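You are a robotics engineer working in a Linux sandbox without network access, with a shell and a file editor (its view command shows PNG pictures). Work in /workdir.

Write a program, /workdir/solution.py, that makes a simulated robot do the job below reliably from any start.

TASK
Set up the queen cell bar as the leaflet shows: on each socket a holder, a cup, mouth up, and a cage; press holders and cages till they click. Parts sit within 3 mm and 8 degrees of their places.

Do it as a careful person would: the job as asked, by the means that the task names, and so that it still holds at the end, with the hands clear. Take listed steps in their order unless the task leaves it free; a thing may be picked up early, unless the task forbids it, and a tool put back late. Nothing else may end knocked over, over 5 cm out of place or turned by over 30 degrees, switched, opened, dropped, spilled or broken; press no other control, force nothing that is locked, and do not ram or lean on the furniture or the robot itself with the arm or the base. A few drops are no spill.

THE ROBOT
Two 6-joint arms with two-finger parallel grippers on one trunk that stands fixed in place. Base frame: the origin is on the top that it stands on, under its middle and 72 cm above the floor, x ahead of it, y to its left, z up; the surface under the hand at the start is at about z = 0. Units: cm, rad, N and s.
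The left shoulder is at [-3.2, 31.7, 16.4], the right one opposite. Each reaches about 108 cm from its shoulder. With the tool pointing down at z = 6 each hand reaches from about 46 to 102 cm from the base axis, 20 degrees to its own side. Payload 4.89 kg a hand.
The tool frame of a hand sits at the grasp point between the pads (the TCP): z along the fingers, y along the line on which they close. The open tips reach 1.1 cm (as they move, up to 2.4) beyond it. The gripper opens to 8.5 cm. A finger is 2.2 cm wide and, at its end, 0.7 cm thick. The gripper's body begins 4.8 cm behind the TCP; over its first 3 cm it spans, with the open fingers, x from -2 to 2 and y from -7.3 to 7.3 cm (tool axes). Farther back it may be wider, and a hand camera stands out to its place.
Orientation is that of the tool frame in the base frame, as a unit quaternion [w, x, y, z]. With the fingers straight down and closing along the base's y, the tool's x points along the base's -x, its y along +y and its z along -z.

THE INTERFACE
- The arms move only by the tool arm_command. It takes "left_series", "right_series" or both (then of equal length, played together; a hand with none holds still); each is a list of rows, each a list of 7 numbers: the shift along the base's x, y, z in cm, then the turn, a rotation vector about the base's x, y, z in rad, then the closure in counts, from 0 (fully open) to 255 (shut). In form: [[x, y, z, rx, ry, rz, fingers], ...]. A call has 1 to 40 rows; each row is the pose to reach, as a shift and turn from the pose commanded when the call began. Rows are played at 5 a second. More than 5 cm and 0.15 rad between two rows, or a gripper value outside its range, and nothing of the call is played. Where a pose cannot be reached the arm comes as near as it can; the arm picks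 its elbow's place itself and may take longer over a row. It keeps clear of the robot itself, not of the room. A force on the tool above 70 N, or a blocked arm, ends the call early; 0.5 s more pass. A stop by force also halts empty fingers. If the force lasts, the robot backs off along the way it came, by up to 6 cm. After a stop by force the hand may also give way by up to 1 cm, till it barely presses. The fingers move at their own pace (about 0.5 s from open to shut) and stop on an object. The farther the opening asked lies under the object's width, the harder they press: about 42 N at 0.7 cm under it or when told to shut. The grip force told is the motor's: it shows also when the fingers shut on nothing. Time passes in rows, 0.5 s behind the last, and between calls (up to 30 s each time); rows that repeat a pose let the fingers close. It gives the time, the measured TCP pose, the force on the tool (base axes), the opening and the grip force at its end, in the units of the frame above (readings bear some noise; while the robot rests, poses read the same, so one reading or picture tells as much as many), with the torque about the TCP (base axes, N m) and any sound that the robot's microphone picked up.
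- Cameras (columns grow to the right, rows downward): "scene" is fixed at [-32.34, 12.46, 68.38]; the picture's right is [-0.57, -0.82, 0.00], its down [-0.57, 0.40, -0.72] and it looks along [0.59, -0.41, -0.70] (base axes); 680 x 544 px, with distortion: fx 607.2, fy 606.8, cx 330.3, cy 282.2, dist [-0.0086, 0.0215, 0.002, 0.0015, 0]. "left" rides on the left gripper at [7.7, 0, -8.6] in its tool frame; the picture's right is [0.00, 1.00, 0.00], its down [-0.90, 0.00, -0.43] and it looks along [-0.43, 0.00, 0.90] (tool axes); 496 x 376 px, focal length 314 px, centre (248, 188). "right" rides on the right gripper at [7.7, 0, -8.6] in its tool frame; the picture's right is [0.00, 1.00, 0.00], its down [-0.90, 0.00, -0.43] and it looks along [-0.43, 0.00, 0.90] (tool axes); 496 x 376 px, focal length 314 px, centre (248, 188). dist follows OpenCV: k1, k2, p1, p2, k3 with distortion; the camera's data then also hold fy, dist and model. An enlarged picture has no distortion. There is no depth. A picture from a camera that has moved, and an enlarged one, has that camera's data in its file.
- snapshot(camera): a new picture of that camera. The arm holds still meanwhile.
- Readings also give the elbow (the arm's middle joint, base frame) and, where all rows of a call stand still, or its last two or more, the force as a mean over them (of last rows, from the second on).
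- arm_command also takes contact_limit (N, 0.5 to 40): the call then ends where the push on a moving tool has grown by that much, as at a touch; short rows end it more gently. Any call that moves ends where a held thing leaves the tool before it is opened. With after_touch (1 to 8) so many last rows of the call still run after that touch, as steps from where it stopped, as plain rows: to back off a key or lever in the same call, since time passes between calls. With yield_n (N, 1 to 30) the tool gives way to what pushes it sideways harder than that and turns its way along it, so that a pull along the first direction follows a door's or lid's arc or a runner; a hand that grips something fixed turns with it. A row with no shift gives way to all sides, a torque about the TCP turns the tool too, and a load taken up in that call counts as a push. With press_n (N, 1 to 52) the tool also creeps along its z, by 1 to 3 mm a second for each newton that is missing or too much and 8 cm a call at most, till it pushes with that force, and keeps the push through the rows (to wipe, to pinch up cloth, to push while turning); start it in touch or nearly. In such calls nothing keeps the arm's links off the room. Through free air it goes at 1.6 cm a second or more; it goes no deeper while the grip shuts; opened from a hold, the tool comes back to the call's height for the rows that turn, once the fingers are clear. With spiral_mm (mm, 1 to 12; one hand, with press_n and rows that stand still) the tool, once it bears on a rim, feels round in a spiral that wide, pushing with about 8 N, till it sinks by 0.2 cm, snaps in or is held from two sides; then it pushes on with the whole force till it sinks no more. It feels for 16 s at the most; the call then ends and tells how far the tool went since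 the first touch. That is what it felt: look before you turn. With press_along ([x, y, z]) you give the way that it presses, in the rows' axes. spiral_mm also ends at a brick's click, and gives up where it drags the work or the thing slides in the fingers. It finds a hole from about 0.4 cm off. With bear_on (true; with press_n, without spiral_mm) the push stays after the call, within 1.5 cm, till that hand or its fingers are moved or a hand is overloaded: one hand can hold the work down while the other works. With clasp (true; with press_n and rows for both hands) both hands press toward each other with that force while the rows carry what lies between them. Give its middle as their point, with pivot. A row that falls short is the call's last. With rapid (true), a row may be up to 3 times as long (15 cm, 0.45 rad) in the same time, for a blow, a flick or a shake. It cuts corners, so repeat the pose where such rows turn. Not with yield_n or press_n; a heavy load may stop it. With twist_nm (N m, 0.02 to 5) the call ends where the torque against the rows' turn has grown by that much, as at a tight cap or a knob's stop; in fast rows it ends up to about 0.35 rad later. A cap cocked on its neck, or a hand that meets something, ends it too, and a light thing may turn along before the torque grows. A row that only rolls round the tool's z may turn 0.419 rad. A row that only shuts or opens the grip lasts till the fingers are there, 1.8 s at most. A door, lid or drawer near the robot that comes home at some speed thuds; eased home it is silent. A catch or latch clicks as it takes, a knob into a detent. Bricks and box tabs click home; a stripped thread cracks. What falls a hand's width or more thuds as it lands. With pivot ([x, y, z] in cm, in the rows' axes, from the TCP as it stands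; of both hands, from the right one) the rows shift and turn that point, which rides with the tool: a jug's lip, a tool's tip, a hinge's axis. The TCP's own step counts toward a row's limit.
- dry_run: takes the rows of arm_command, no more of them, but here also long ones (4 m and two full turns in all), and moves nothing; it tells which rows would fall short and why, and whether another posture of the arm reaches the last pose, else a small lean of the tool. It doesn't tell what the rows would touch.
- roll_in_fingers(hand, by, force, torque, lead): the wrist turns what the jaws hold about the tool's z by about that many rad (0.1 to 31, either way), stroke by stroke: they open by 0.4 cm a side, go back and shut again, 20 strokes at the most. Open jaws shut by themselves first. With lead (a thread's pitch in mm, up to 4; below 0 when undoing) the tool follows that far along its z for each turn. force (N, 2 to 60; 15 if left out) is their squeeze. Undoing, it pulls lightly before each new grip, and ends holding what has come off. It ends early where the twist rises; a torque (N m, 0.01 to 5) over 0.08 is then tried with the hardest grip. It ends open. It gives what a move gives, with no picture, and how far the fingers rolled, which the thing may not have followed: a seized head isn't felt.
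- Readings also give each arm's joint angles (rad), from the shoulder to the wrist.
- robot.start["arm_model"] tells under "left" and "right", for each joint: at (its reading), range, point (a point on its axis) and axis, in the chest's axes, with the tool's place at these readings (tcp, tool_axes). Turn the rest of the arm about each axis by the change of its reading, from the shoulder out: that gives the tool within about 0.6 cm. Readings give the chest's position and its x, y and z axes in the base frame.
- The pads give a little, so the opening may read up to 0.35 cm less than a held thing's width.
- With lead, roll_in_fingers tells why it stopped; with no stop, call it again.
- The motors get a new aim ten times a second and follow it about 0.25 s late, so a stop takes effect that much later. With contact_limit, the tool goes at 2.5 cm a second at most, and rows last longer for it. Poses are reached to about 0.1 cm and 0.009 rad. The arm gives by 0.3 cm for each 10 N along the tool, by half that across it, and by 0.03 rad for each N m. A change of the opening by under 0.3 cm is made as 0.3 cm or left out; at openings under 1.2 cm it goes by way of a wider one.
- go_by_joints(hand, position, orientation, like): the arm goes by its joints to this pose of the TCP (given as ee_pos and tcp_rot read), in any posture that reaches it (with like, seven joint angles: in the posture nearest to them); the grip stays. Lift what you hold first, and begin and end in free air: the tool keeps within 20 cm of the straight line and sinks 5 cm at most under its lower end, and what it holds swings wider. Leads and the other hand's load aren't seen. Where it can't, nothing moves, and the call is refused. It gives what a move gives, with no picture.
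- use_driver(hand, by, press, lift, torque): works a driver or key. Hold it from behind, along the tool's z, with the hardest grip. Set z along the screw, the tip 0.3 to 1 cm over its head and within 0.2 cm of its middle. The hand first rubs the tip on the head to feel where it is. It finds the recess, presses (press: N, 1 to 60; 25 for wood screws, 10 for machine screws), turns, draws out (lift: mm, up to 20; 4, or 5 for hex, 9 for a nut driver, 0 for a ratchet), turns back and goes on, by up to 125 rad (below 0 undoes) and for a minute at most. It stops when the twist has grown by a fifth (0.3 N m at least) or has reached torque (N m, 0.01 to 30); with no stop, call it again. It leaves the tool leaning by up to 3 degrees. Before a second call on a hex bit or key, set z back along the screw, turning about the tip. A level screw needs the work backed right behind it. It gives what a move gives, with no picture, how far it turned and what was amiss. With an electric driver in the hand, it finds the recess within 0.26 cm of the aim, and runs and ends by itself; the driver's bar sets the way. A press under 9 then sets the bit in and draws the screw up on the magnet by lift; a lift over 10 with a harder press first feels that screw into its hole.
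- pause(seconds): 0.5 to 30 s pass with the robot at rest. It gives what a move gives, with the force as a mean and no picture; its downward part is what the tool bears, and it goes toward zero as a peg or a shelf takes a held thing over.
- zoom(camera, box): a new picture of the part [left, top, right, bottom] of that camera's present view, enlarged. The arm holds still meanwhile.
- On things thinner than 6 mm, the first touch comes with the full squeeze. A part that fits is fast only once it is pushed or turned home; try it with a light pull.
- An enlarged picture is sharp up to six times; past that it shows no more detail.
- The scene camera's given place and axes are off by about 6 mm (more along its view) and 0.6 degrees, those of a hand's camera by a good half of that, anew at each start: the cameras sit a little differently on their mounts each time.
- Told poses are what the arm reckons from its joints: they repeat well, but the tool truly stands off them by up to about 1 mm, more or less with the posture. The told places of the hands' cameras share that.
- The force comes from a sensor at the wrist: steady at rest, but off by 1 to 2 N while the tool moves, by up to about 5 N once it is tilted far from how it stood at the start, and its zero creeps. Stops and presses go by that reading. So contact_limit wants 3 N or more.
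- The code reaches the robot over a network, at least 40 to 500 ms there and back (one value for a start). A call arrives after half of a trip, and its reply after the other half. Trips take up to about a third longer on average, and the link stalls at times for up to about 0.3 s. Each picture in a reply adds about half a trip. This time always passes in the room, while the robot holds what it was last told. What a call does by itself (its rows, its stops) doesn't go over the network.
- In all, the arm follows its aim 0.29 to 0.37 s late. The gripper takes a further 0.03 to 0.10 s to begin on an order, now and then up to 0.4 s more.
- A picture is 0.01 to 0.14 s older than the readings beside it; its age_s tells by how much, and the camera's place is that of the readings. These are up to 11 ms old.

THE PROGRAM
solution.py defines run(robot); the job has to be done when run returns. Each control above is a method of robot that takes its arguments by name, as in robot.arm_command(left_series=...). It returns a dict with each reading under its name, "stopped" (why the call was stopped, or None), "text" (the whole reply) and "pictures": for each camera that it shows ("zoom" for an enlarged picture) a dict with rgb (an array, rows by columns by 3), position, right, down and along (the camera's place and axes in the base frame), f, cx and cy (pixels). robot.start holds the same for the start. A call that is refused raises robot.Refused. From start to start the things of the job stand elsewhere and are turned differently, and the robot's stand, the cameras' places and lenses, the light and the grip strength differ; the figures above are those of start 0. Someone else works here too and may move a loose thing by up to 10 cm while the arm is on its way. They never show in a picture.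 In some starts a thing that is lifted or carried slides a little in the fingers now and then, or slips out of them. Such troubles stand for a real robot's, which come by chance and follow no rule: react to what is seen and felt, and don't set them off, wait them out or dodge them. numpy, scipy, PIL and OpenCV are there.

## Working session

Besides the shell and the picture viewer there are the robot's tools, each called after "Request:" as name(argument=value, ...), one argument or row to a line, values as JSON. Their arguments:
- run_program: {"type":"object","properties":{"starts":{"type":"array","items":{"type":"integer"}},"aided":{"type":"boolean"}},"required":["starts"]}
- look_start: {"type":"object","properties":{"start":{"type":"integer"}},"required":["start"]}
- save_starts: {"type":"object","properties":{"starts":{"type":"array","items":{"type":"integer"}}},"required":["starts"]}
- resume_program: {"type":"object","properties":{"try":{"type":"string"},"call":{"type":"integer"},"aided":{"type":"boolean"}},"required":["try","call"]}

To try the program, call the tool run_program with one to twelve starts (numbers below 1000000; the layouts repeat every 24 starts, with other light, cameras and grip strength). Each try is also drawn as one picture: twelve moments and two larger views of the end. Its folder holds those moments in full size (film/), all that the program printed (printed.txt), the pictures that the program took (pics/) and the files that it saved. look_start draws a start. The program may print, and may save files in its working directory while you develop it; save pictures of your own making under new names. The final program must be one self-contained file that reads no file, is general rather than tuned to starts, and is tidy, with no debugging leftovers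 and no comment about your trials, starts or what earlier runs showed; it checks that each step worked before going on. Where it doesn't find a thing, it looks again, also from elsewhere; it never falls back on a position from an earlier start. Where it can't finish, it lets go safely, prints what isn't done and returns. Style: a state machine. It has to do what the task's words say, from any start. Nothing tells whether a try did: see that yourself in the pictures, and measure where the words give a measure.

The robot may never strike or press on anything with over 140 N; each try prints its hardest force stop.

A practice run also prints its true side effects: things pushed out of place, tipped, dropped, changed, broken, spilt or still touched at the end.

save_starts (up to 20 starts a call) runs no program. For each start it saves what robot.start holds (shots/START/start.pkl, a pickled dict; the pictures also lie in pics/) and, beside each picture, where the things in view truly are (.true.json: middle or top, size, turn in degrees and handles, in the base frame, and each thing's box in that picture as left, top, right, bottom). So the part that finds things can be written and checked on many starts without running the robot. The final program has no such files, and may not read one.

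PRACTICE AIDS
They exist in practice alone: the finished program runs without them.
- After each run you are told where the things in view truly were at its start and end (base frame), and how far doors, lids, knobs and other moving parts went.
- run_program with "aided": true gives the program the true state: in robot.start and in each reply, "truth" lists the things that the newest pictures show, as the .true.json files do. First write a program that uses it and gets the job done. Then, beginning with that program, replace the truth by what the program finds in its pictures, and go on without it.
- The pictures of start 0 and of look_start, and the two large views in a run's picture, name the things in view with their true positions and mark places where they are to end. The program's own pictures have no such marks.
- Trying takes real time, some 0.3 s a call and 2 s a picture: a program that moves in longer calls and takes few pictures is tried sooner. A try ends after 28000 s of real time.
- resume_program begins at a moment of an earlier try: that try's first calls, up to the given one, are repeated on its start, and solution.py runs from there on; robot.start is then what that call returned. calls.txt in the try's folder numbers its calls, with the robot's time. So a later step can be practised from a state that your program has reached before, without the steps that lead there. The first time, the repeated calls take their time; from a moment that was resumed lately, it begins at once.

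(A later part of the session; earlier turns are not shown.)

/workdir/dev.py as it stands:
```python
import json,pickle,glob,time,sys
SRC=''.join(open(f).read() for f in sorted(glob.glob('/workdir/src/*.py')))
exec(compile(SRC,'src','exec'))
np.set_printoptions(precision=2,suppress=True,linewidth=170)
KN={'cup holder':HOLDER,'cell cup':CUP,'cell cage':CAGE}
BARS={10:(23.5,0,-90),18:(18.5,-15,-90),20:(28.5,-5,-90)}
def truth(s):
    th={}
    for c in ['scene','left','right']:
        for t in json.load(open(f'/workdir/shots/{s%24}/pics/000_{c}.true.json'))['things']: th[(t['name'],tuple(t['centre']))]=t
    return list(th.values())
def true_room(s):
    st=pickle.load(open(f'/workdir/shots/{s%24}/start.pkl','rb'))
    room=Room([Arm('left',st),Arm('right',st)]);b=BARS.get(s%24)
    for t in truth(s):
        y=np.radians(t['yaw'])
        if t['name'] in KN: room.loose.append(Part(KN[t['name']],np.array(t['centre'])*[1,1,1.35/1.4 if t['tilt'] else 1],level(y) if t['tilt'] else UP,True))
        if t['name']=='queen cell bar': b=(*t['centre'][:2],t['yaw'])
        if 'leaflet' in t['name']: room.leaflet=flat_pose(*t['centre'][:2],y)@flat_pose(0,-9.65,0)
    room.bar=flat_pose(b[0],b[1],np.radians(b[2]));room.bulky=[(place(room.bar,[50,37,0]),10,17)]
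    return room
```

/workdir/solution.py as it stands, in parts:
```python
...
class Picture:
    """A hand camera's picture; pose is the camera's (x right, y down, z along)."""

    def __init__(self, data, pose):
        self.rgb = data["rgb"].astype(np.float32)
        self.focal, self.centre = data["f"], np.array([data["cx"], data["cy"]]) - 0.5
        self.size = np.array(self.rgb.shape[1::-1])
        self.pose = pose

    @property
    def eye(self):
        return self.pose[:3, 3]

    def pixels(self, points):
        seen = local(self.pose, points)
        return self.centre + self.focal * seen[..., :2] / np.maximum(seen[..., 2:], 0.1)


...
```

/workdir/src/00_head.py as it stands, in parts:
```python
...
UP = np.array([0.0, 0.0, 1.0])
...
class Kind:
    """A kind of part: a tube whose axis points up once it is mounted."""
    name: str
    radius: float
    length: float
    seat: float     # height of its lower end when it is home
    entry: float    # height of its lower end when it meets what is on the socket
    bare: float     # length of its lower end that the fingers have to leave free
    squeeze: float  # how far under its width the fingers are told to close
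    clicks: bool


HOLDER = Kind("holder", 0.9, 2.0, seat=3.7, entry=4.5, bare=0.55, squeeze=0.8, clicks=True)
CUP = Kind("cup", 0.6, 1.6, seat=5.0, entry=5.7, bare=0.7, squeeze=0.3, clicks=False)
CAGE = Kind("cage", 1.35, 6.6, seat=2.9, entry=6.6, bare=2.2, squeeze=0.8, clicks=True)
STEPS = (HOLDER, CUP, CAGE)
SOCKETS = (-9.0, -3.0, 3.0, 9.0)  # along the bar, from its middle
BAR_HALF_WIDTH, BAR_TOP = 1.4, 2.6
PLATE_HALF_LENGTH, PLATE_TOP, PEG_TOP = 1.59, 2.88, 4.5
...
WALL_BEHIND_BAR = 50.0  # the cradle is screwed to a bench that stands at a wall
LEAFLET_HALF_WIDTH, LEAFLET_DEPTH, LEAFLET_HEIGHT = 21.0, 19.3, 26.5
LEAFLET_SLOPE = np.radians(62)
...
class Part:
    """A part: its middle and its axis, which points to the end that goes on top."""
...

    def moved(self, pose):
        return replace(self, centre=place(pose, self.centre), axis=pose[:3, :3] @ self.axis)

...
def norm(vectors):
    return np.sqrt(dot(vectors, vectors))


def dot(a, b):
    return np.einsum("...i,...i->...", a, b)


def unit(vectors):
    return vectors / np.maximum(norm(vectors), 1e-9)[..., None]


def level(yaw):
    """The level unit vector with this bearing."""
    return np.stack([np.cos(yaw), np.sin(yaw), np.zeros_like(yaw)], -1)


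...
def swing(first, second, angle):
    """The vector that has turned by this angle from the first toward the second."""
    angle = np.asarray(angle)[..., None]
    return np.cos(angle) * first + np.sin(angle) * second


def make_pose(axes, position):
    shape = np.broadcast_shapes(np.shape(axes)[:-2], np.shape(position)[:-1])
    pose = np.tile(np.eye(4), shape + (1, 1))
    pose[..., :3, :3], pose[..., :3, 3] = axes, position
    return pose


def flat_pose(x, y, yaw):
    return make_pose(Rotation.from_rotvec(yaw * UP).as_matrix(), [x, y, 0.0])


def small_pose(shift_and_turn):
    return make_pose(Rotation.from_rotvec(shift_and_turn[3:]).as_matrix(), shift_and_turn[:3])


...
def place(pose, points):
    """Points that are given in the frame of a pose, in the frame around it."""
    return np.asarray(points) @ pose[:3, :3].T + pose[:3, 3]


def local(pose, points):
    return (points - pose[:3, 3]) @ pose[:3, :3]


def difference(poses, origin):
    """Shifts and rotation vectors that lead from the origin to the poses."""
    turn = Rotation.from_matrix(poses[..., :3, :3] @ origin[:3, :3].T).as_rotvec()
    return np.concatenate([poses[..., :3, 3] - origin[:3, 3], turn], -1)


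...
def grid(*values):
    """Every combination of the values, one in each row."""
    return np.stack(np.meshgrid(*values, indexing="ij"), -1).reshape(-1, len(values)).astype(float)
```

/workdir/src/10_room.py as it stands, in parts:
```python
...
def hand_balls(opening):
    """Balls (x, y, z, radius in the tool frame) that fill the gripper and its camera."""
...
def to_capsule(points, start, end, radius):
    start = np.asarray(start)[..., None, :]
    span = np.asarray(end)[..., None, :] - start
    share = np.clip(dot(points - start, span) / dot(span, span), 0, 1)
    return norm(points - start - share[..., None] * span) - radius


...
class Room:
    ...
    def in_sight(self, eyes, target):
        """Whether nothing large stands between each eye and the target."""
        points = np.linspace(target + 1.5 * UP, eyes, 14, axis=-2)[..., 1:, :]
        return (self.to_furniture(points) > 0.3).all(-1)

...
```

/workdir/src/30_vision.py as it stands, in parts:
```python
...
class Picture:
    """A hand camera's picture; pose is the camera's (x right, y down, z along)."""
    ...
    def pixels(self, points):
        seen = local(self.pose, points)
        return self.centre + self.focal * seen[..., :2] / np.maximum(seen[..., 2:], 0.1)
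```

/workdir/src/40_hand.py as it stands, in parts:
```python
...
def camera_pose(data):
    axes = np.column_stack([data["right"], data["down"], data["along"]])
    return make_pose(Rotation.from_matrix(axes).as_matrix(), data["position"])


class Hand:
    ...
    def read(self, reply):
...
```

View /workdir/v/a.png

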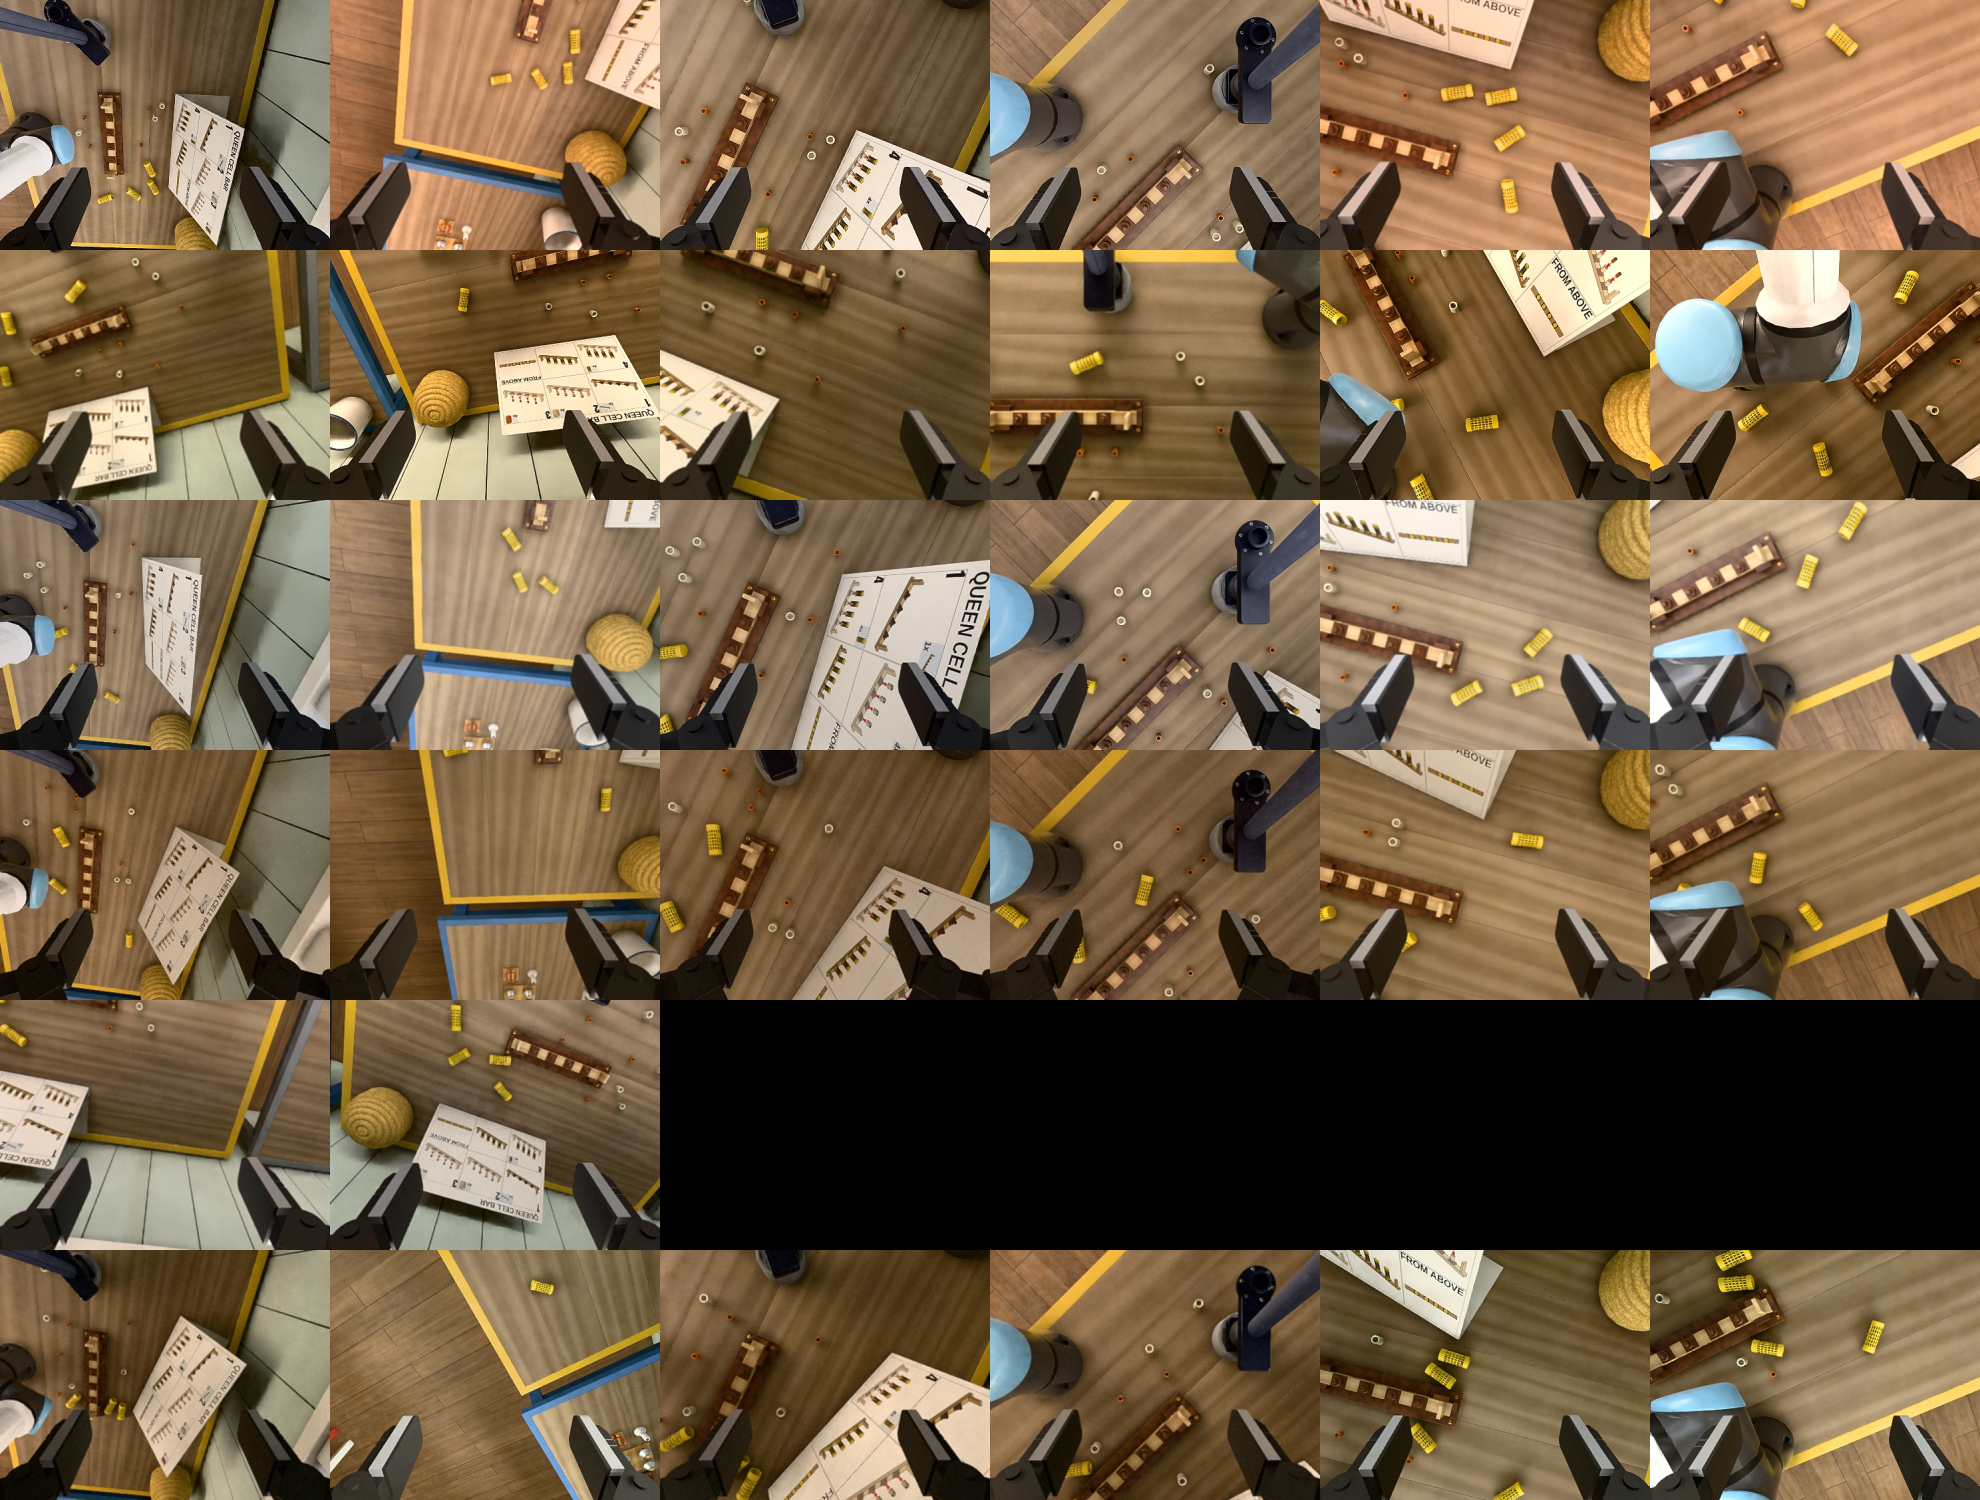

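```bash
cd /workdir; cat > ex/d.py <<'E'
exec(open('/workdir/dev.py').read())
import os
def logs(ss=range(24)):
    for s in ss:
        f=sorted(glob.glob(f'/workdir/runs/0[01][089]_start{s}/log.pkl'))
        if f: yield (s,*pickle.load(open(f[0],'rb')))
def tparts(tr): return [Part(KN[t['name']],np.array(t['centre'])*[1,1,1.35/1.4 if t['tilt'] else 1],level(np.radians(t['yaw'])) if t['tilt'] else UP,True) for t in tr if t['name'] in KN]
def sheet(ims,cols,f='v/a.png',size=None):
    ims=[np.clip(i,0,255).astype(np.uint8) for i in ims]
    if size: ims=[cv2.resize(i,size,interpolation=cv2.INTER_AREA) for i in ims]
    while len(ims)%cols: ims.append(ims[0]*0)
    cv2.imwrite(f,np.vstack([np.hstack(ims[i:i+cols]) for i in range(0,len(ims),cols)])[:,:,::-1])
E
cat > ex/c1.py <<'E'
exec(open('ex/d.py').read())
for s,log,tr in logs():
    room=true_room(s)
    for hand in('left','right'):
        V={k:[] for k in STEPS};T=[];N=[]
        for tag,n,d,q in log:
            if tag=='pad' or n!=hand: continue
            p=Picture(d,camera_pose(d));L=np.log(cv2.GaussianBlur(p.rgb,(0,0),.7)+10)
            F=np.stack([L[...,0]-L[...,1],L[...,1]-L[...,2],L[...,1]],-1)
            def at(P):
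                uv=np.round(p.pixels(P)).astype(int);ok=((uv>=0)&(uv<[496,235])).all(-1);return F[uv[ok,1],uv[ok,0]]
            t=at(place(room.bar,grid(np.arange(-45,45,1),np.arange(-18,18,1),[0])))
            if len(t)<300: continue
            m=np.median(t,0);T.append(m);N.append(np.median(abs(t-m),0))
            for part in tparts(tr):
                if not room.in_sight(p.eye,part.centre): continue
                r=part.kind.radius;v=at(part.centre+grid(*[np.linspace(-r*.7,r*.7,7)]*2,[part.centre[2]*.8]))
                if len(v)==49: V[part.kind].append(np.percentile(v-m,[30,70],axis=0))
        o=f'{s} {hand[0]} T{np.mean(T,0)} {np.std(T,0)} n{np.mean(N,0)}' if T else ''
        for k,i in((HOLDER,[0,0,1]),(CUP,[1,1,0]),(CAGE,[0,1,1])):
            if V[k]: o+=f' {k.name[:2]}{np.median(V[k],0)[i,[0,1,2]]}'
        print(o)
E
python3 ex/c1.py
```

```text
0 l T[0.19 0.27 4.8 ] [0.01 0.02 0.04] n[0.01 0.03 0.13] ho[-0.11 -0.09  0.39] cu[ 0.36  0.65 -0.59]
0 r T[0.31 0.33 4.95] [0.01 0.03 0.08] n[0.01 0.02 0.1 ] ho[-0.1  -0.1   0.15] cu[ 0.34  0.71 -0.48] ca[-0.04  0.81  0.29]
1 l T[0.23 0.48 4.62] [0.01 0.06 0.1 ] n[0.02 0.08 0.15] ho[-0.13 -0.24  0.56] cu[ 0.37  0.8  -0.48] ca[-0.05  1.23  0.55]
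1 r T[0.3  0.57 4.52] [0.   0.04 0.07] n[0.03 0.11 0.18] ho[-0.16 -0.29  0.54] cu[ 0.46  0.27 -0.62] ca[-0.17  0.76  0.59]
2 l T[0.18 0.26 5.1 ] [0.01 0.02 0.05] n[0.01 0.02 0.09] ho[-0.15 -0.12  0.37] cu[ 0.21  0.24 -0.12] ca[-0.09  0.88  0.32]
2 r T[0.17 0.26 4.86] [0.   0.01 0.03] n[0.01 0.03 0.1 ] ho[-0.1  -0.09  0.35] cu[ 0.19  0.29 -0.24] ca[-0.02  0.97  0.32]
3 l T[0.17 0.23 4.81] [0.01 0.02 0.05] n[0.01 0.02 0.1 ] ho[-0.1  -0.09  0.44] cu[ 0.42  0.68 -0.63] ca[-0.02  1.07  0.32]
3 r T[0.15 0.2  5.11] [0.   0.01 0.03] n[0.01 0.01 0.08] ho[-0.09 -0.06  0.33] cu[ 0.3   0.35 -0.39] ca[-0.03  0.65  0.23]
4 l T[0.17 0.29 4.92] [0.01 0.01 0.06] n[0.01 0.02 0.09] ho[-0.09 -0.08  0.36] cu[ 0.33  0.6  -0.48] ca[-0.01  1.04  0.27]
4 r T[0.2  0.31 5.  ] [0.   0.01 0.05] n[0.01 0.02 0.09] ho[-0.1  -0.11  0.38] cu[ 0.45  0.57 -0.69] ca[-0.03  0.59  0.25]
5 l T[0.18 0.38 4.61] [0.01 0.05 0.13] n[0.02 0.06 0.13] ho[-0.12 -0.16  0.55] cu[ 0.46  0.61 -0.54] ca[-0.04  1.03  0.54]
5 r T[0.22 0.4  4.59] [0.01 0.02 0.04] n[0.02 0.07 0.17] ho[-0.14 -0.21  0.58] cu[ 0.51  0.53 -0.65] ca[-0.03  1.03  0.48]
6 l T[0.19 0.28 4.86] [0.01 0.01 0.05] n[0.01 0.02 0.07] ho[-0.1  -0.09  0.42] cu[ 0.4   0.72 -0.51] ca[-0.01  0.95  0.28]
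6 r T[0.19 0.28 4.95] [0.   0.01 0.07] n[0.01 0.02 0.08] ho[-0.11 -0.08  0.31] cu[ 0.27  0.36 -0.34] ca[-0.03  0.94  0.33]
7 l T[0.24 0.3  4.85] [0.01 0.01 0.08] n[0.01 0.01 0.07] ho[-0.1  -0.09  0.35] cu[ 0.4   0.72 -0.5 ] ca[-0.02  0.92  0.33]
7 r T[0.21 0.31 4.85] [0.   0.01 0.02] n[0.01 0.03 0.09] ho[-0.11 -0.09  0.38] cu[ 0.31  0.32 -0.49] ca[-0.02  1.12  0.33]
8 l T[0.26 0.4  4.58] [0.01 0.02 0.05] n[0.02 0.04 0.11] ho[-0.12 -0.15  0.5 ] cu[ 0.28  0.53 -0.32] ca[-0.03  1.23  0.46]
8 r T[0.22 0.35 4.83] [0.01 0.02 0.01] n[0.01 0.03 0.08] ho[-0.11 -0.13  0.42] cu[ 0.47  1.1  -0.73] ca[-0.03  1.07  0.35]
9 l T[0.21 0.3  4.83] [0.01 0.02 0.04] n[0.01 0.04 0.13] ho[-0.11 -0.11  0.37] cu[ 0.24  0.43 -0.19] ca[-0.02  1.02  0.41]
9 r T[0.19 0.28 4.86] [0.01 0.02 0.07] n[0.01 0.03 0.12] ho[-0.12 -0.12  0.47] cu[ 0.55  0.59 -0.87] ca[-0.02  0.86  0.34]
10 l T[0.22 0.31 4.69] [0. 0. 0.] n[0.01 0.03 0.09] ho[-0.12 -0.13  0.48] cu[ 0.33  0.51 -0.27] ca[-0.01  1.3   0.35]
10 r T[0.19 0.29 4.67] [0. 0. 0.] n[0.02 0.04 0.15] ho[-0.12 -0.12  0.51] cu[ 0.35  0.93 -0.42] ca[-0.02  1.32  0.4 ]
11 l T[0.27 0.4  4.68] [0.01 0.02 0.04] n[0.01 0.04 0.1 ] ho[-0.1  -0.11  0.39] cu[ 0.26  0.32 -0.36]
11 r T[0.23 0.37 4.91] [0.01 0.02 0.03] n[0.01 0.03 0.08] ho[-0.11 -0.13  0.37] cu[ 0.14  0.09 -0.05] ca[-0.02  0.95  0.31]
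12 l T[0.27 0.49 4.38] [0.01 0.05 0.08] n[0.02 0.1  0.19] ho[-0.15 -0.28  0.72] cu[ 0.43  0.6  -0.39] ca[-0.05  1.13  0.67]
12 r T[0.17 0.38 4.67] [0.01 0.06 0.14] n[0.02 0.08 0.18] ho[-0.13 -0.21  0.56] cu[-0.5  -0.51  0.58] ca[-0.04  0.96  0.5 ]
```

```bash
cd /workdir; python3 - <<'E'
s=open('src/00_head.py').read()
s=s.replace('''    length: float
    seat''','''    length: float
    bore: float     # radius of its mouth
    seat''')
s=s.replace('0.9, 2.0, seat','0.9, 2.0, 0.63, seat').replace('0.6, 1.6, seat','0.6, 1.6, 0.475, seat').replace('1.35, 6.6, seat','1.35, 6.6, 1.1, seat')
s=s.replace('''    def moved(self, pose):''','''    def ring(self, height, radius, angles, toward=(0.48, 0.6, 0.64)):
        """Points around the axis; the angles count from the side that faces the given way."""
        side = unit(np.cross(self.axis, toward))
        return self.along(height) + radius * swing(np.cross(side, self.axis), side, angles)

    def hull(self, margin=0.0):
        angles = np.linspace(0, 2 * np.pi, 16, endpoint=False)
        return np.vstack([self.ring(height, self.kind.radius + margin, angles)
                          for height in (-margin, self.kind.length + margin)])

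    def moved(self, pose):''')
open('src/00_head.py','w').write(s)
E
cat > src/30_vision.py <<'E'


# -------------------------------------------------------------------- pictures

class Picture:
    """A hand camera's picture; pose is the camera's (x right, y down, z along)."""

    def __init__(self, data, pose, screens=(), bench_colour=0.0):
        self.rgb = cv2.GaussianBlur(data["rgb"].astype(np.float32), (0, 0), 0.7)
        self.focal, self.centre = data["f"], np.array([data["cx"], data["cy"]]) - 0.5
        self.size = np.array(self.rgb.shape[1::-1])
        self.pose, self.eye = pose, pose[:3, 3]
        self.screens = np.reshape(screens, (-1, 4))  # balls that hide what is behind them
        red, green, blue = np.moveaxis(np.log(self.rgb + 10), -1, 0)
        self.colour = np.float32(np.stack([red - green, green - blue, green], -1) - bench_colour)

    def pixels(self, points):
        seen = local(self.pose, points)
        return self.centre + self.focal * seen[..., :2] / np.maximum(seen[..., 2:], 0.1)

    def scale(self, point):
        """Pixels to a cm at this point."""
        return self.focal / max(local(self.pose, point)[2], 1.0)

    def at_height(self, pixels, height):
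        rays = (pixels - self.centre) / self.focal @ self.pose[:3, :2].T + self.pose[:3, 2]
        return self.eye + rays * (height - self.eye[2]) / np.minimum(rays[..., 2:], -0.05)

    def shows(self, points):
        pixels = self.pixels(points)
        free = to_capsule(self.screens[:, :3], self.eye, points, self.screens[:, 3]) > 0.05
        return ((pixels > 3) & (pixels < self.size - 4)).all(-1) & free.all(-1)

    def read(self, image, points):
        return sample(image, self.pixels(points))

    def cover(self, *bodies):
        """The pixels that convex bodies with these corners cover."""
        mask = np.zeros(self.rgb.shape[:2], np.uint8)
        for corners in bodies:
            if (local(self.pose, corners)[:, 2] > 1.0).any():
                pixels = np.clip(self.pixels(corners), -2e4, 2e4)
                cv2.fillConvexPoly(mask, cv2.convexHull(np.round(pixels).astype(np.int32)), 1)
        return mask > 0

    def pale(self):
        redness, _, brightness = np.moveaxis(self.colour, -1, 0)
        return (redness < -0.05) & (brightness > 0.0)

    def coloured_like(self, kind):
        """The pixels that have the colour of this kind of part."""
        redness, yellowness, brightness = np.moveaxis(self.colour, -1, 0)
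        if kind is CAGE:
            return (yellowness + 0.5 * brightness > 0.4) & (redness < 0.1)
        if kind is CUP:
            return (redness + 0.1 * brightness > 0.1) & (yellowness > 0.1)
        around = cv2.medianBlur(self.rgb[..., 1].astype(np.uint8), 61)
        return (redness < -0.05) & (redness > -0.35) & (yellowness < 0.05) & (self.rgb[..., 1] > 1.1 * around)

    def relief(self, part):
        """The image in which a part's outline stands out; a cage's holes are filled in."""
        if part.kind is not CAGE:
            return self.rgb
        size = 2 * int(0.3 * self.scale(part.centre)) + 3
        yellow = np.clip(self.rgb @ np.float32([-0.6, 2.0, -1.6]), 0, None)
        disc = cv2.getStructuringElement(cv2.MORPH_ELLIPSE, (size, size))
        return cv2.morphologyEx(yellow, cv2.MORPH_CLOSE, disc)[..., None]


def sample(image, pixels):
    places = np.float32(pixels).reshape(len(np.atleast_2d(pixels)), -1, 2)
    values = cv2.remap(np.float32(image), places, None, cv2.INTER_LINEAR, borderMode=cv2.BORDER_REPLICATE)
    return values.reshape(pixels.shape[:-1] + image.shape[2:])


# ------------------------------------------------------------ fitting outlines

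def dashes(points):
    """A line through points, as pairs of points."""
    return np.stack([points[:-1], points[1:]], 1)


def straight(start, end, count):
    return dashes(np.linspace(start, end, count + 1))


def projected(picture, outline):
    """Middles and normals of an outline's dashes in a picture."""
    ends = picture.pixels(outline)
    return ends.mean(1), unit((ends[:, 1] - ends[:, 0])[:, ::-1] * (1, -1))


def best_shift(image, middles, normals, reach, blur):
    """The shift, of at most reach pixels, that lays most dashes on edges, and their share."""
    step = max(blur / 1.2, 1.0)
    offsets = step * np.arange(-int(reach / step) - 1, int(reach / step) + 2)
    shifts = grid(offsets, offsets)
    smooth = cv2.GaussianBlur(image, (0, 0), blur).reshape(image.shape)
    ahead, behind = (sample(smooth, (middles + side * blur * normals)[:, None] + shifts) for side in (1, -1))
    contrast = norm(ahead - behind)
    scores = (contrast / (contrast + 15.0)).mean(0) * (1 - 0.08 * (norm(shifts) / offsets[-1]) ** 2)
    return shifts[scores.argmax()], scores.max()


def nearest_edges(image, middles, normals, reach):
    """How far along its normal each dash is from an edge, and that edge's contrast."""
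    offsets = np.arange(-reach - 1.5, reach + 1.6, 0.5)
    sideways = np.multiply.outer(normals[:, ::-1] * (1, -1), [-1.5, 0.0, 1.5]).swapaxes(1, 2)
    pixels = (middles[:, None] + sideways)[:, :, None] + offsets[:, None] * normals[:, None, None]
    profile = sample(image, pixels).mean(1)
    slope, offsets = norm(profile[:, 2:] - profile[:, :-2]), offsets[2:-2]
    before, here, after = slope[:, :-2], slope[:, 1:-1], slope[:, 2:]
    merit = np.sqrt(here) * ((here >= before) & (here > after)) * np.exp(-(offsets / reach) ** 2)
    best = np.arange(len(middles)), merit.argmax(1)
    between = (after - before)[best] / np.maximum(2 * here - before - after, 1e-6)[best]
    return offsets[best[1]] + 0.25 * np.clip(between, -1, 1), here[best] * (merit[best] > 0)


def fit_pose(views, outline, guess, spread, slack):
    """Moves a pose until its outline lies on the edges in the views (picture, image).

    outline(pose, picture) gives the dashes in the pose's own frame, spread how far each of
    its three shifts and turns may be off, slack how far to search. Gives the pose and the
    share of the outline that was found.
    """
    spread, values, found = np.array(spread), np.zeros(6), 0.0

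    def pose_at(values):
        return guess @ small_pose(values * spread)

    def misses(values):
        pose = pose_at(values)
        return np.concatenate([dot(picture.pixels(place(pose, points)) - aims, normals)
                               for picture, points, aims, normals in matches] + [0.5 * values] * 6)

    for reach in (None, 7.0, 5.0, 3.0, 3.0, 2.0):
        pose, matches, shown = pose_at(values), [], 0
        for picture, image in views:
            lines = outline(pose, picture)
            lines = lines[picture.shows(place(pose, lines.mean(1)))]
            if len(lines) < 12:
                continue
            points, scale = lines.mean(1), picture.scale(place(pose, lines.mean((0, 1))))
            middles, normals = projected(picture, place(pose, lines))
            shown += len(lines)
            if reach is None:
                shift, _ = best_shift(image, middles, normals, slack * scale, 1.2 + 0.02 * scale)
                matches += [(picture, points, middles + shift, way) for way in np.eye(2)]
            else:
                offsets, contrast = nearest_edges(image, middles, normals, reach)
                aims, sharp = middles + offsets[:, None] * normals, contrast > 2.5
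                matches.append((picture, points[sharp], aims[sharp], normals[sharp]))
        if not shown:
            return guess, 0.0
        result = least_squares(misses, values, loss="cauchy", f_scale=(reach or 200.0) / 3, max_nfev=12)
        values, found = result.x, (abs(result.fun[:-36]) < 1.3).sum() / shown
    return pose_at(values), found


def pad_outline(_pose, _picture):
    """Edges of the fully opened fingers' pads, in the tool frame."""
    lines = np.vstack([
        straight((1.1, 4.935, -2.4), (1.1, 4.935, 0.6), 10), straight((1.1, 4.425, -2.4), (1.1, 4.425, 0.6), 10),
        straight((-1.1, 4.275, -2.1), (-1.1, 4.275, 0.5), 10), straight((-0.6, 4.275, 1.14), (0.6, 4.275, 1.14), 8),
        straight((1.1, 4.5, -2.615), (1.1, 4.87, -2.615), 6), straight((0.98, 4.38, 0.96), (0.98, 4.82, 0.96), 6)])
    return np.vstack([lines, lines * (1, -1, 1)])


def bar_outline(pose, picture):
    """Edges of the pale wood that shows between the sockets' plates."""
    eye, lines = local(pose, picture.eye), []
    for side in (-1, 1):
        for x in np.add(SOCKETS, side * PLATE_HALF_LENGTH):
            z = BAR_TOP if (eye[0] - x) * side > 0 else PLATE_TOP
            lines.append(straight((x, -1.1, z), (x, 1.1, z), 6))
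        for x in np.add(SOCKETS[1:], SOCKETS[:-1]) / 2:
            lines.append(straight((x - 1.2, 0, BAR_TOP), (x + 1.2, 0, BAR_TOP), 7) + (0, side * BAR_HALF_WIDTH, 0))
    return np.vstack(lines)


def leaflet_face(across, up):
    """Points of the leaflet's sloping face, in its frame."""
    across, up = grid(across, up).T
    return np.column_stack([across, up * np.cos(LEAFLET_SLOPE), up * np.sin(LEAFLET_SLOPE)])


def leaflet_outline(_pose, _picture):
    corners = leaflet_face([-LEAFLET_HALF_WIDTH, LEAFLET_HALF_WIDTH], [0.0, 22.0])
    return np.vstack([straight(corners[a], corners[b], 16) for a, b in ((0, 1), (0, 2), (2, 3))])


def tube_outline(part, eye):
    """What the eye sees of a part's rims and flanks."""
    kind, sight = part.kind, eye - part.centre
    height = sight @ part.axis + kind.length / 2
    flank = np.arccos(min(kind.radius / max(norm(np.cross(sight, part.axis)), 1e-6), 1.0))
    lines = []
    for end, facing in ((0.0, height < 0), (kind.length, height > kind.length)):
        first, last = (flank, 2 * np.pi + (-flank if kind is CAGE else flank)) if facing else (-flank, flank)
        angles = np.linspace(first, last, int(5 * (last - first)) + 1)
        lines.append(dashes(part.ring(end, kind.radius, angles, sight)))
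        if facing and end and part.known and kind is not CAGE:
            lines.append(dashes(part.ring(end - 0.1 * (kind is HOLDER), kind.bore, angles, sight)))
    count = int(10 * norm(np.cross(unit(sight), part.axis)))
    for angle in (-flank, flank):
        for low, high in ((0.1, 1.0), (5.6, 6.4)) if kind is CAGE else ((0.1, kind.length - 0.1),):
            lines.append(straight(*part.ring(np.array([low, high]), kind.radius, angle, sight), count))
    return np.vstack(lines)


def fit_part(picture, part, axes, spread, slack):
    """The part as the picture shows it, moved along and about these axes, and the share found."""
    guess = make_pose(axes, part.centre)
    own = part.moved(np.linalg.inv(guess))
    pose, found = fit_pose([(picture, picture.relief(part))],
                           lambda pose, _: tube_outline(own, local(pose, picture.eye)), guess, spread, slack)
    return own.moved(pose), found


# -------------------------------------------------------------- finding things

def find_bar(picture):
    """The pose at which the bar's pattern of pale and dark patches fits best, and how well."""
    pitch, middle = 0.4, picture.at_height(picture.centre, BAR_TOP)
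    across, along = np.meshgrid(pitch * np.arange(-7, 8), pitch * np.arange(-42, 43))
    wood = (abs(across) < BAR_HALF_WIDTH) & (abs(along) < 15.0)
    pattern = np.float32(wood & (abs(along[..., None] - SOCKETS).min(-1) > PLATE_HALF_LENGTH))
    steps = pitch * np.arange(-150, 151)
    plane = grid(steps, steps, [BAR_TOP]).reshape(len(steps), -1, 3)
    best = None, 0.0
    for yaw in np.radians(np.arange(-180, 0, 3)):
        points = place(flat_pose(*middle[:2], yaw), plane)
        match = cv2.matchTemplate(picture.read(picture.rgb[..., 1], points), pattern, cv2.TM_CCOEFF_NORMED)
        points = points[42:-42, 7:-7]
        for end in (-12.0, 12.0):
            pixels = picture.pixels(points + end * level(yaw))
            match[((pixels < 0) | (pixels > picture.size)).any(-1)] = 0
        if match.max() > best[1]:
            best = flat_pose(*points.reshape(-1, 3)[match.argmax(), :2], yaw), match.max()
    return best


def find_leaflet(pictures, bar):
    """The leaflet's pose, from its pale face and the bench around it, or None."""
    width = LEAFLET_HALF_WIDTH
    inside = leaflet_face(np.linspace(1.2 - width, width - 1.2, 9), [1.2, 8.0, 16.0])
    outside = np.vstack([grid(np.linspace(-width, width, 12), [-1.5], [0]),
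                         leaflet_face([-width - 1.5, width + 1.5], [0.0, 2.0, 4.0, 6.0])])
    poses = np.array([bar @ flat_pose(*values) for values in grid(
        np.arange(-36, 37, 1.5), np.arange(8, 42, 1.5), np.radians(np.arange(-40, 41, 4)))])
    points = np.vstack([inside, outside]) @ poses[:, :3, :3].swapaxes(1, 2) + poses[:, None, :3, 3]
    scores = 0.0
    for picture in pictures:
        votes = np.where(picture.pale(), 1.0, -1.0) * (picture.colour[..., 2] > -1.0)
        scores += picture.read(np.pad(votes[1:-1, 1:-1], 1), points) @ np.r_[[1] * len(inside), [-1] * len(outside)]
    pose, found = fit_pose([(picture, picture.rgb) for picture in pictures], leaflet_outline,
                           poses[scores.argmax()], (2, 2, 0, 0, 0, 0.1), 1.0)
    return pose if found > 0.4 else None


def find_skeps(pictures, bar):
    """Columns (foot, radius, height) around the large straw-coloured things on the bench."""
    along, across = np.arange(-70, 71, 1.5), np.arange(-40, WALL_BEHIND_BAR, 1.5)
    points = place(bar, grid(along, across, [8.0])).reshape(len(along), -1, 3)
    votes = 0
    for picture in pictures:
        size = int(7.0 * picture.focal / picture.eye[2]) | 1
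        redness, yellowness, brightness = np.moveaxis(cv2.blur(picture.colour, (5, 5)), -1, 0)
        straw = np.uint8((yellowness + 0.3 * brightness > 0.2) & (redness < 0.2))
        straw = cv2.morphologyEx(straw, cv2.MORPH_OPEN, cv2.getStructuringElement(cv2.MORPH_ELLIPSE, (size, size)),
                                 borderType=cv2.BORDER_CONSTANT, borderValue=0)
        votes += picture.shows(points) * np.where(picture.read(straw, points) > 0.5, 1.0, -0.9)
    count, labels = cv2.connectedComponents(np.uint8(votes > 0))
    circles = [cv2.minEnclosingCircle(np.float32(points[labels == label][:, :2])) for label in range(1, count)]
    return [(np.array(foot), radius, 2 * radius) for foot, radius in circles if radius > 5.5]
E
cat >> ex/d.py <<'E'
def draw(p,lines,im=None,col=(0,255,255)):
    im=np.ascontiguousarray(p.rgb.astype(np.uint8)) if im is None else im
    for q in p.pixels(lines.mean(1) if lines.ndim==3 else lines): 
        if abs(q).max()<2000: cv2.circle(im,tuple(np.round(q*16).astype(int)),18,col,-1,cv2.LINE_AA,4)
    return im
def screens(tool,w):
    b=hand_balls(w);b=b[b[:,2]>-7];return np.column_stack([place(tool,b[:,:3]),b[:,3]])
def calib(log,n):
    L=[l for l in log if l[0]=='pad' and l[1]==n];tm=L[0][3];ps=[Picture(l[2],tm) for l in L]
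    pose,f=fit_pose([(p,p.rgb) for p in ps],pad_outline,np.eye(4),(.4,.4,.4,.008,.008,.008),0.8)
    return tm,np.linalg.inv(pose)@tm,pose,f,ps
def overview(log):
    C={n:calib(log,n) for n in('left','right')};P=[];col={}
    for tag,n,d,q in log[::-1]:
        if tag=='pad': continue
        tool=camera_pose(d)@np.linalg.inv(C[n][0])
        col.setdefault(n,np.median(Picture(d,tool).colour[:200].reshape(-1,3),0))
        P.insert(0,Picture(d,tool@C[n][1],screens(tool,8.5),col[n]));P[0].q=q
    return C,P
E
cat > ex/c2.py <<'E'
exec(open('ex/d.py').read())
ims=[]
for s,log,tr in logs():
    t0=time.time();C,P=overview(log);room=true_room(s);o=f'{s} '
    for n in C:
        o+=f"{difference(C[n][2],np.eye(4))*[1,1,1,57,57,57]} {C[n][3]:.2f} "
        if s<6: ims+=[draw(p,place(C[n][2],pad_outline(0,0))) for p in C[n][4]]
    print(o);o='   '
    for p in P:
        b,sc=find_bar(p);o+=f'{sc:.2f}'
        if sc>.55:
            b,f=fit_pose([(p,p.rgb)],bar_outline,b,(1,1,0,0,0,.05),.5);o+=f'({f:.2f}){(difference(b,room.bar)*[1,1,1,57,57,57])[[0,1,5]]}'
        o+=' '
    l=find_leaflet(P[:3],room.bar)
    print(o,'L',None if l is None else (difference(l,room.leaflet)*[1,1,1,57,57,57])[[0,1,5]],[np.r_[local(room.bar,np.r_[f,0])[:2],r].round().tolist() for f,r,h in find_skeps(P,room.bar)],round(time.time()-t0))
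sheet(ims,6,size=(300,228))
E
python3 ex/c2.py
```

```text
0 [-0.25 -0.03 -0.44  0.13  0.07 -0.12] 0.98 [ 0.28 -0.35 -0.37 -0.1   0.05  0.05] 0.96 
   0.81(1.00)[-0.04 -0.13 -0.07] 0.54 0.59(0.95)[ 0.03 -0.05  0.01] 0.59(0.84)[-4.19  4.19  0.15] 0.79(1.00)[-0.15  0.09  0.04] 0.78(0.81)[-0.14  0.17  0.03]  L [ 0.   -0.04 -0.09] [[49.0, 37.0, 13.0]] 6
1 [ 0.03  0.   -0.26  0.27 -0.01 -0.1 ] 0.97 [ 0.17 -0.19 -0.02  0.52  0.34 -0.02] 1.00 
   0.80(0.96)[-0.2  -0.04  0.07] 0.55 0.56(0.91)[-0.1   5.99  0.02] 0.73(0.82)[-0.32 -0.04 -0.07] 0.80(0.98)[ 0.31 -0.23 -0.37] 0.77(0.88)[0.31 0.06 0.32]  L [0.01 0.12 0.14] [[-63.0, 7.0, 10.0], [46.0, 36.0, 16.0]] 6
2 [-0.46 -0.22  0.1   0.01 -0.02  0.07] 1.00 [ 0.02  0.18  0.11 -0.3   0.41 -0.01] 0.98 
   0.53 0.83(1.00)[-0.07  0.27  0.05] 0.59(0.93)[0.1  6.04 0.16] 0.47 0.50 0.75(0.78)[ 0.09  0.02 -0.12]  L [0.22 0.11 0.39] [[49.0, 36.0, 13.0]] 6
3 [-0.44  0.11  0.19  0.3   0.2  -0.23] 0.99 [ 0.43  0.3   0.11  0.14  0.07 -0.25] 0.99 
   0.83(1.00)[ 0.1  -0.06 -0.15] 0.54 0.56(0.95)[ 0.08  0.02 -0.03] 0.57(0.90)[-4.19  4.26  0.1 ] 0.82(1.00)[-0.07  0.07 -0.07] 0.80(0.96)[-0.03  0.07 -0.13]  L [ 0.11 -0.08  0.27] [[47.0, 38.0, 14.0]] 6
4 [ 0.22 -0.37 -0.34 -0.37 -0.2   0.4 ] 0.66 [-0.34 -0.1   0.39 -0.21  0.46  0.15] 0.84 
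   0.79(1.00)[ 0.13 -0.39  0.27] 0.54 0.61(0.98)[ 0.2  -0.31 -0.23] 0.58(0.90)[-3.86  4.22  0.24] 0.82(1.00)[-0.12 -0.16  0.42] 0.78(1.00)[-0.32 -0.02  0.38]  L [ 0.12 -0.12 -0.05] [[49.0, 37.0, 14.0]] 6
5 [-0.22  0.06  0.04 -0.18  0.03 -0.46] 0.99 [-0.06 -0.06  0.03 -0.17  0.27  0.07] 0.97 
   0.51 0.79(1.00)[-0.1   0.11 -0.06] 0.58(0.97)[ 0.04  5.96 -0.06] 0.53 0.83(0.99)[-0.05 -0.17  0.07] 0.48  L [ 0.09  0.12 -0.56] [[-63.0, 14.0, 6.0], [46.0, 33.0, 11.0]] 6
6 [-0.06  0.07 -0.15  0.11  0.06  0.02] 0.98 [0.29 0.09 0.03 0.09 0.45 0.03] 1.00 
   0.78(1.00)[-0.15 -0.11  0.01] 0.82(1.00)[0.08 0.08 0.09] 0.82(1.00)[-0.11 -0.11  0.04] 0.78(1.00)[-0.19 -0.   -0.01] 0.84(1.00)[-0.03 -0.13  0.  ] 0.43  L [-0.01 -0.05 -0.12] [[-62.0, -1.0, 6.0], [49.0, 36.0, 13.0]] 6
7 [ 0.03 -0.07  0.53  0.    0.22 -0.23] 1.00 [ 0.02  0.03 -0.02 -0.07  0.1   0.07] 0.99 
   0.51 0.82(1.00)[0.05 0.19 0.25] 0.55(0.95)[ 0.03  5.87 -0.01] 0.49 0.52 0.79(0.99)[0.07 0.15 0.05]  L [ 0.24 -0.09  0.31] [[50.0, 36.0, 14.0]] 6
8 [-0.59 -0.28  0.38 -0.23 -0.08  0.58] 0.67 [ 0.31 -0.1  -0.09 -0.22  0.13 -0.45] 0.98 
   0.84(1.00)[ 0.12 -0.13  0.28] 0.54 0.49 0.74(1.00)[-0.38  0.08  0.78] 0.84(1.00)[-0.16 -0.03  0.05] 0.78(0.99)[-0.19  0.01 -0.02]  L [-0.21 -0.06  0.96] [[47.0, 35.0, 14.0]] 6
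9 [ 0.4  -0.49 -0.5   0.06  0.06  0.13] 0.98 [-0.31 -0.19  0.83 -0.07  0.13 -0.16] 1.00 
   0.81(1.00)[ 0.05  0.08 -0.06] 0.55 0.53 0.68(1.00)[ 0.05 -0.03 -0.05] 0.84(1.00)[-0.08  0.09  0.08] 0.83(1.00)[-0.08  0.09 -0.03]  L [ 0.04 -0.03  0.37] [[46.0, 34.0, 14.0]] 6
10 [ 0.12 -0.1  -0.09  0.14  0.01 -0.02] 1.00 [ 0.2   0.29 -0.28 -0.13 -0.09  0.08] 0.91 
   0.55(0.59)[46.33 30.76 -0.21] 0.86(1.00)[0.11 0.04 0.07]  L [ 0.34  0.09 -0.2 ] [[49.0, 37.0, 13.0]] 2
11 [-0.21  0.35 -0.13 -0.08 -0.23 -0.06] 0.98 [-0.19  0.41  0.08 -0.17 -0.29 -0.21] 0.98 
   0.82(1.00)[ 0.07 -0.01  0.09] 0.55 0.58(0.95)[ 0.08 -0.01  0.03] 0.58(0.94)[-4.18  4.26  0.  ] 0.87(1.00)[-0.11 -0.01  0.09] 0.83(1.00)[-0.25 -0.01  0.07]  L [ 0.14 -0.04  0.12] [[49.0, 37.0, 14.0]] 7
12 [ 0.01 -0.04 -0.06  0.01  0.11  0.02] 0.98 [-0.09  0.21 -0.17  0.07  0.03  0.1 ] 0.95 
   0.80(0.92)[-0.11 -0.16  0.21] 0.56(0.56)[ -6.23 -45.16  -0.03] 0.52 0.75(0.79)[ 0.07 -0.05 -0.01] 0.79(0.94)[-0.18  0.    0.1 ] 0.75(0.96)[-0.23  0.14 -0.08]  L [-0.02 -0.1  -0.16] [[-34.0, 44.0, 11.0], [42.0, 35.0, 15.0]] 7
```

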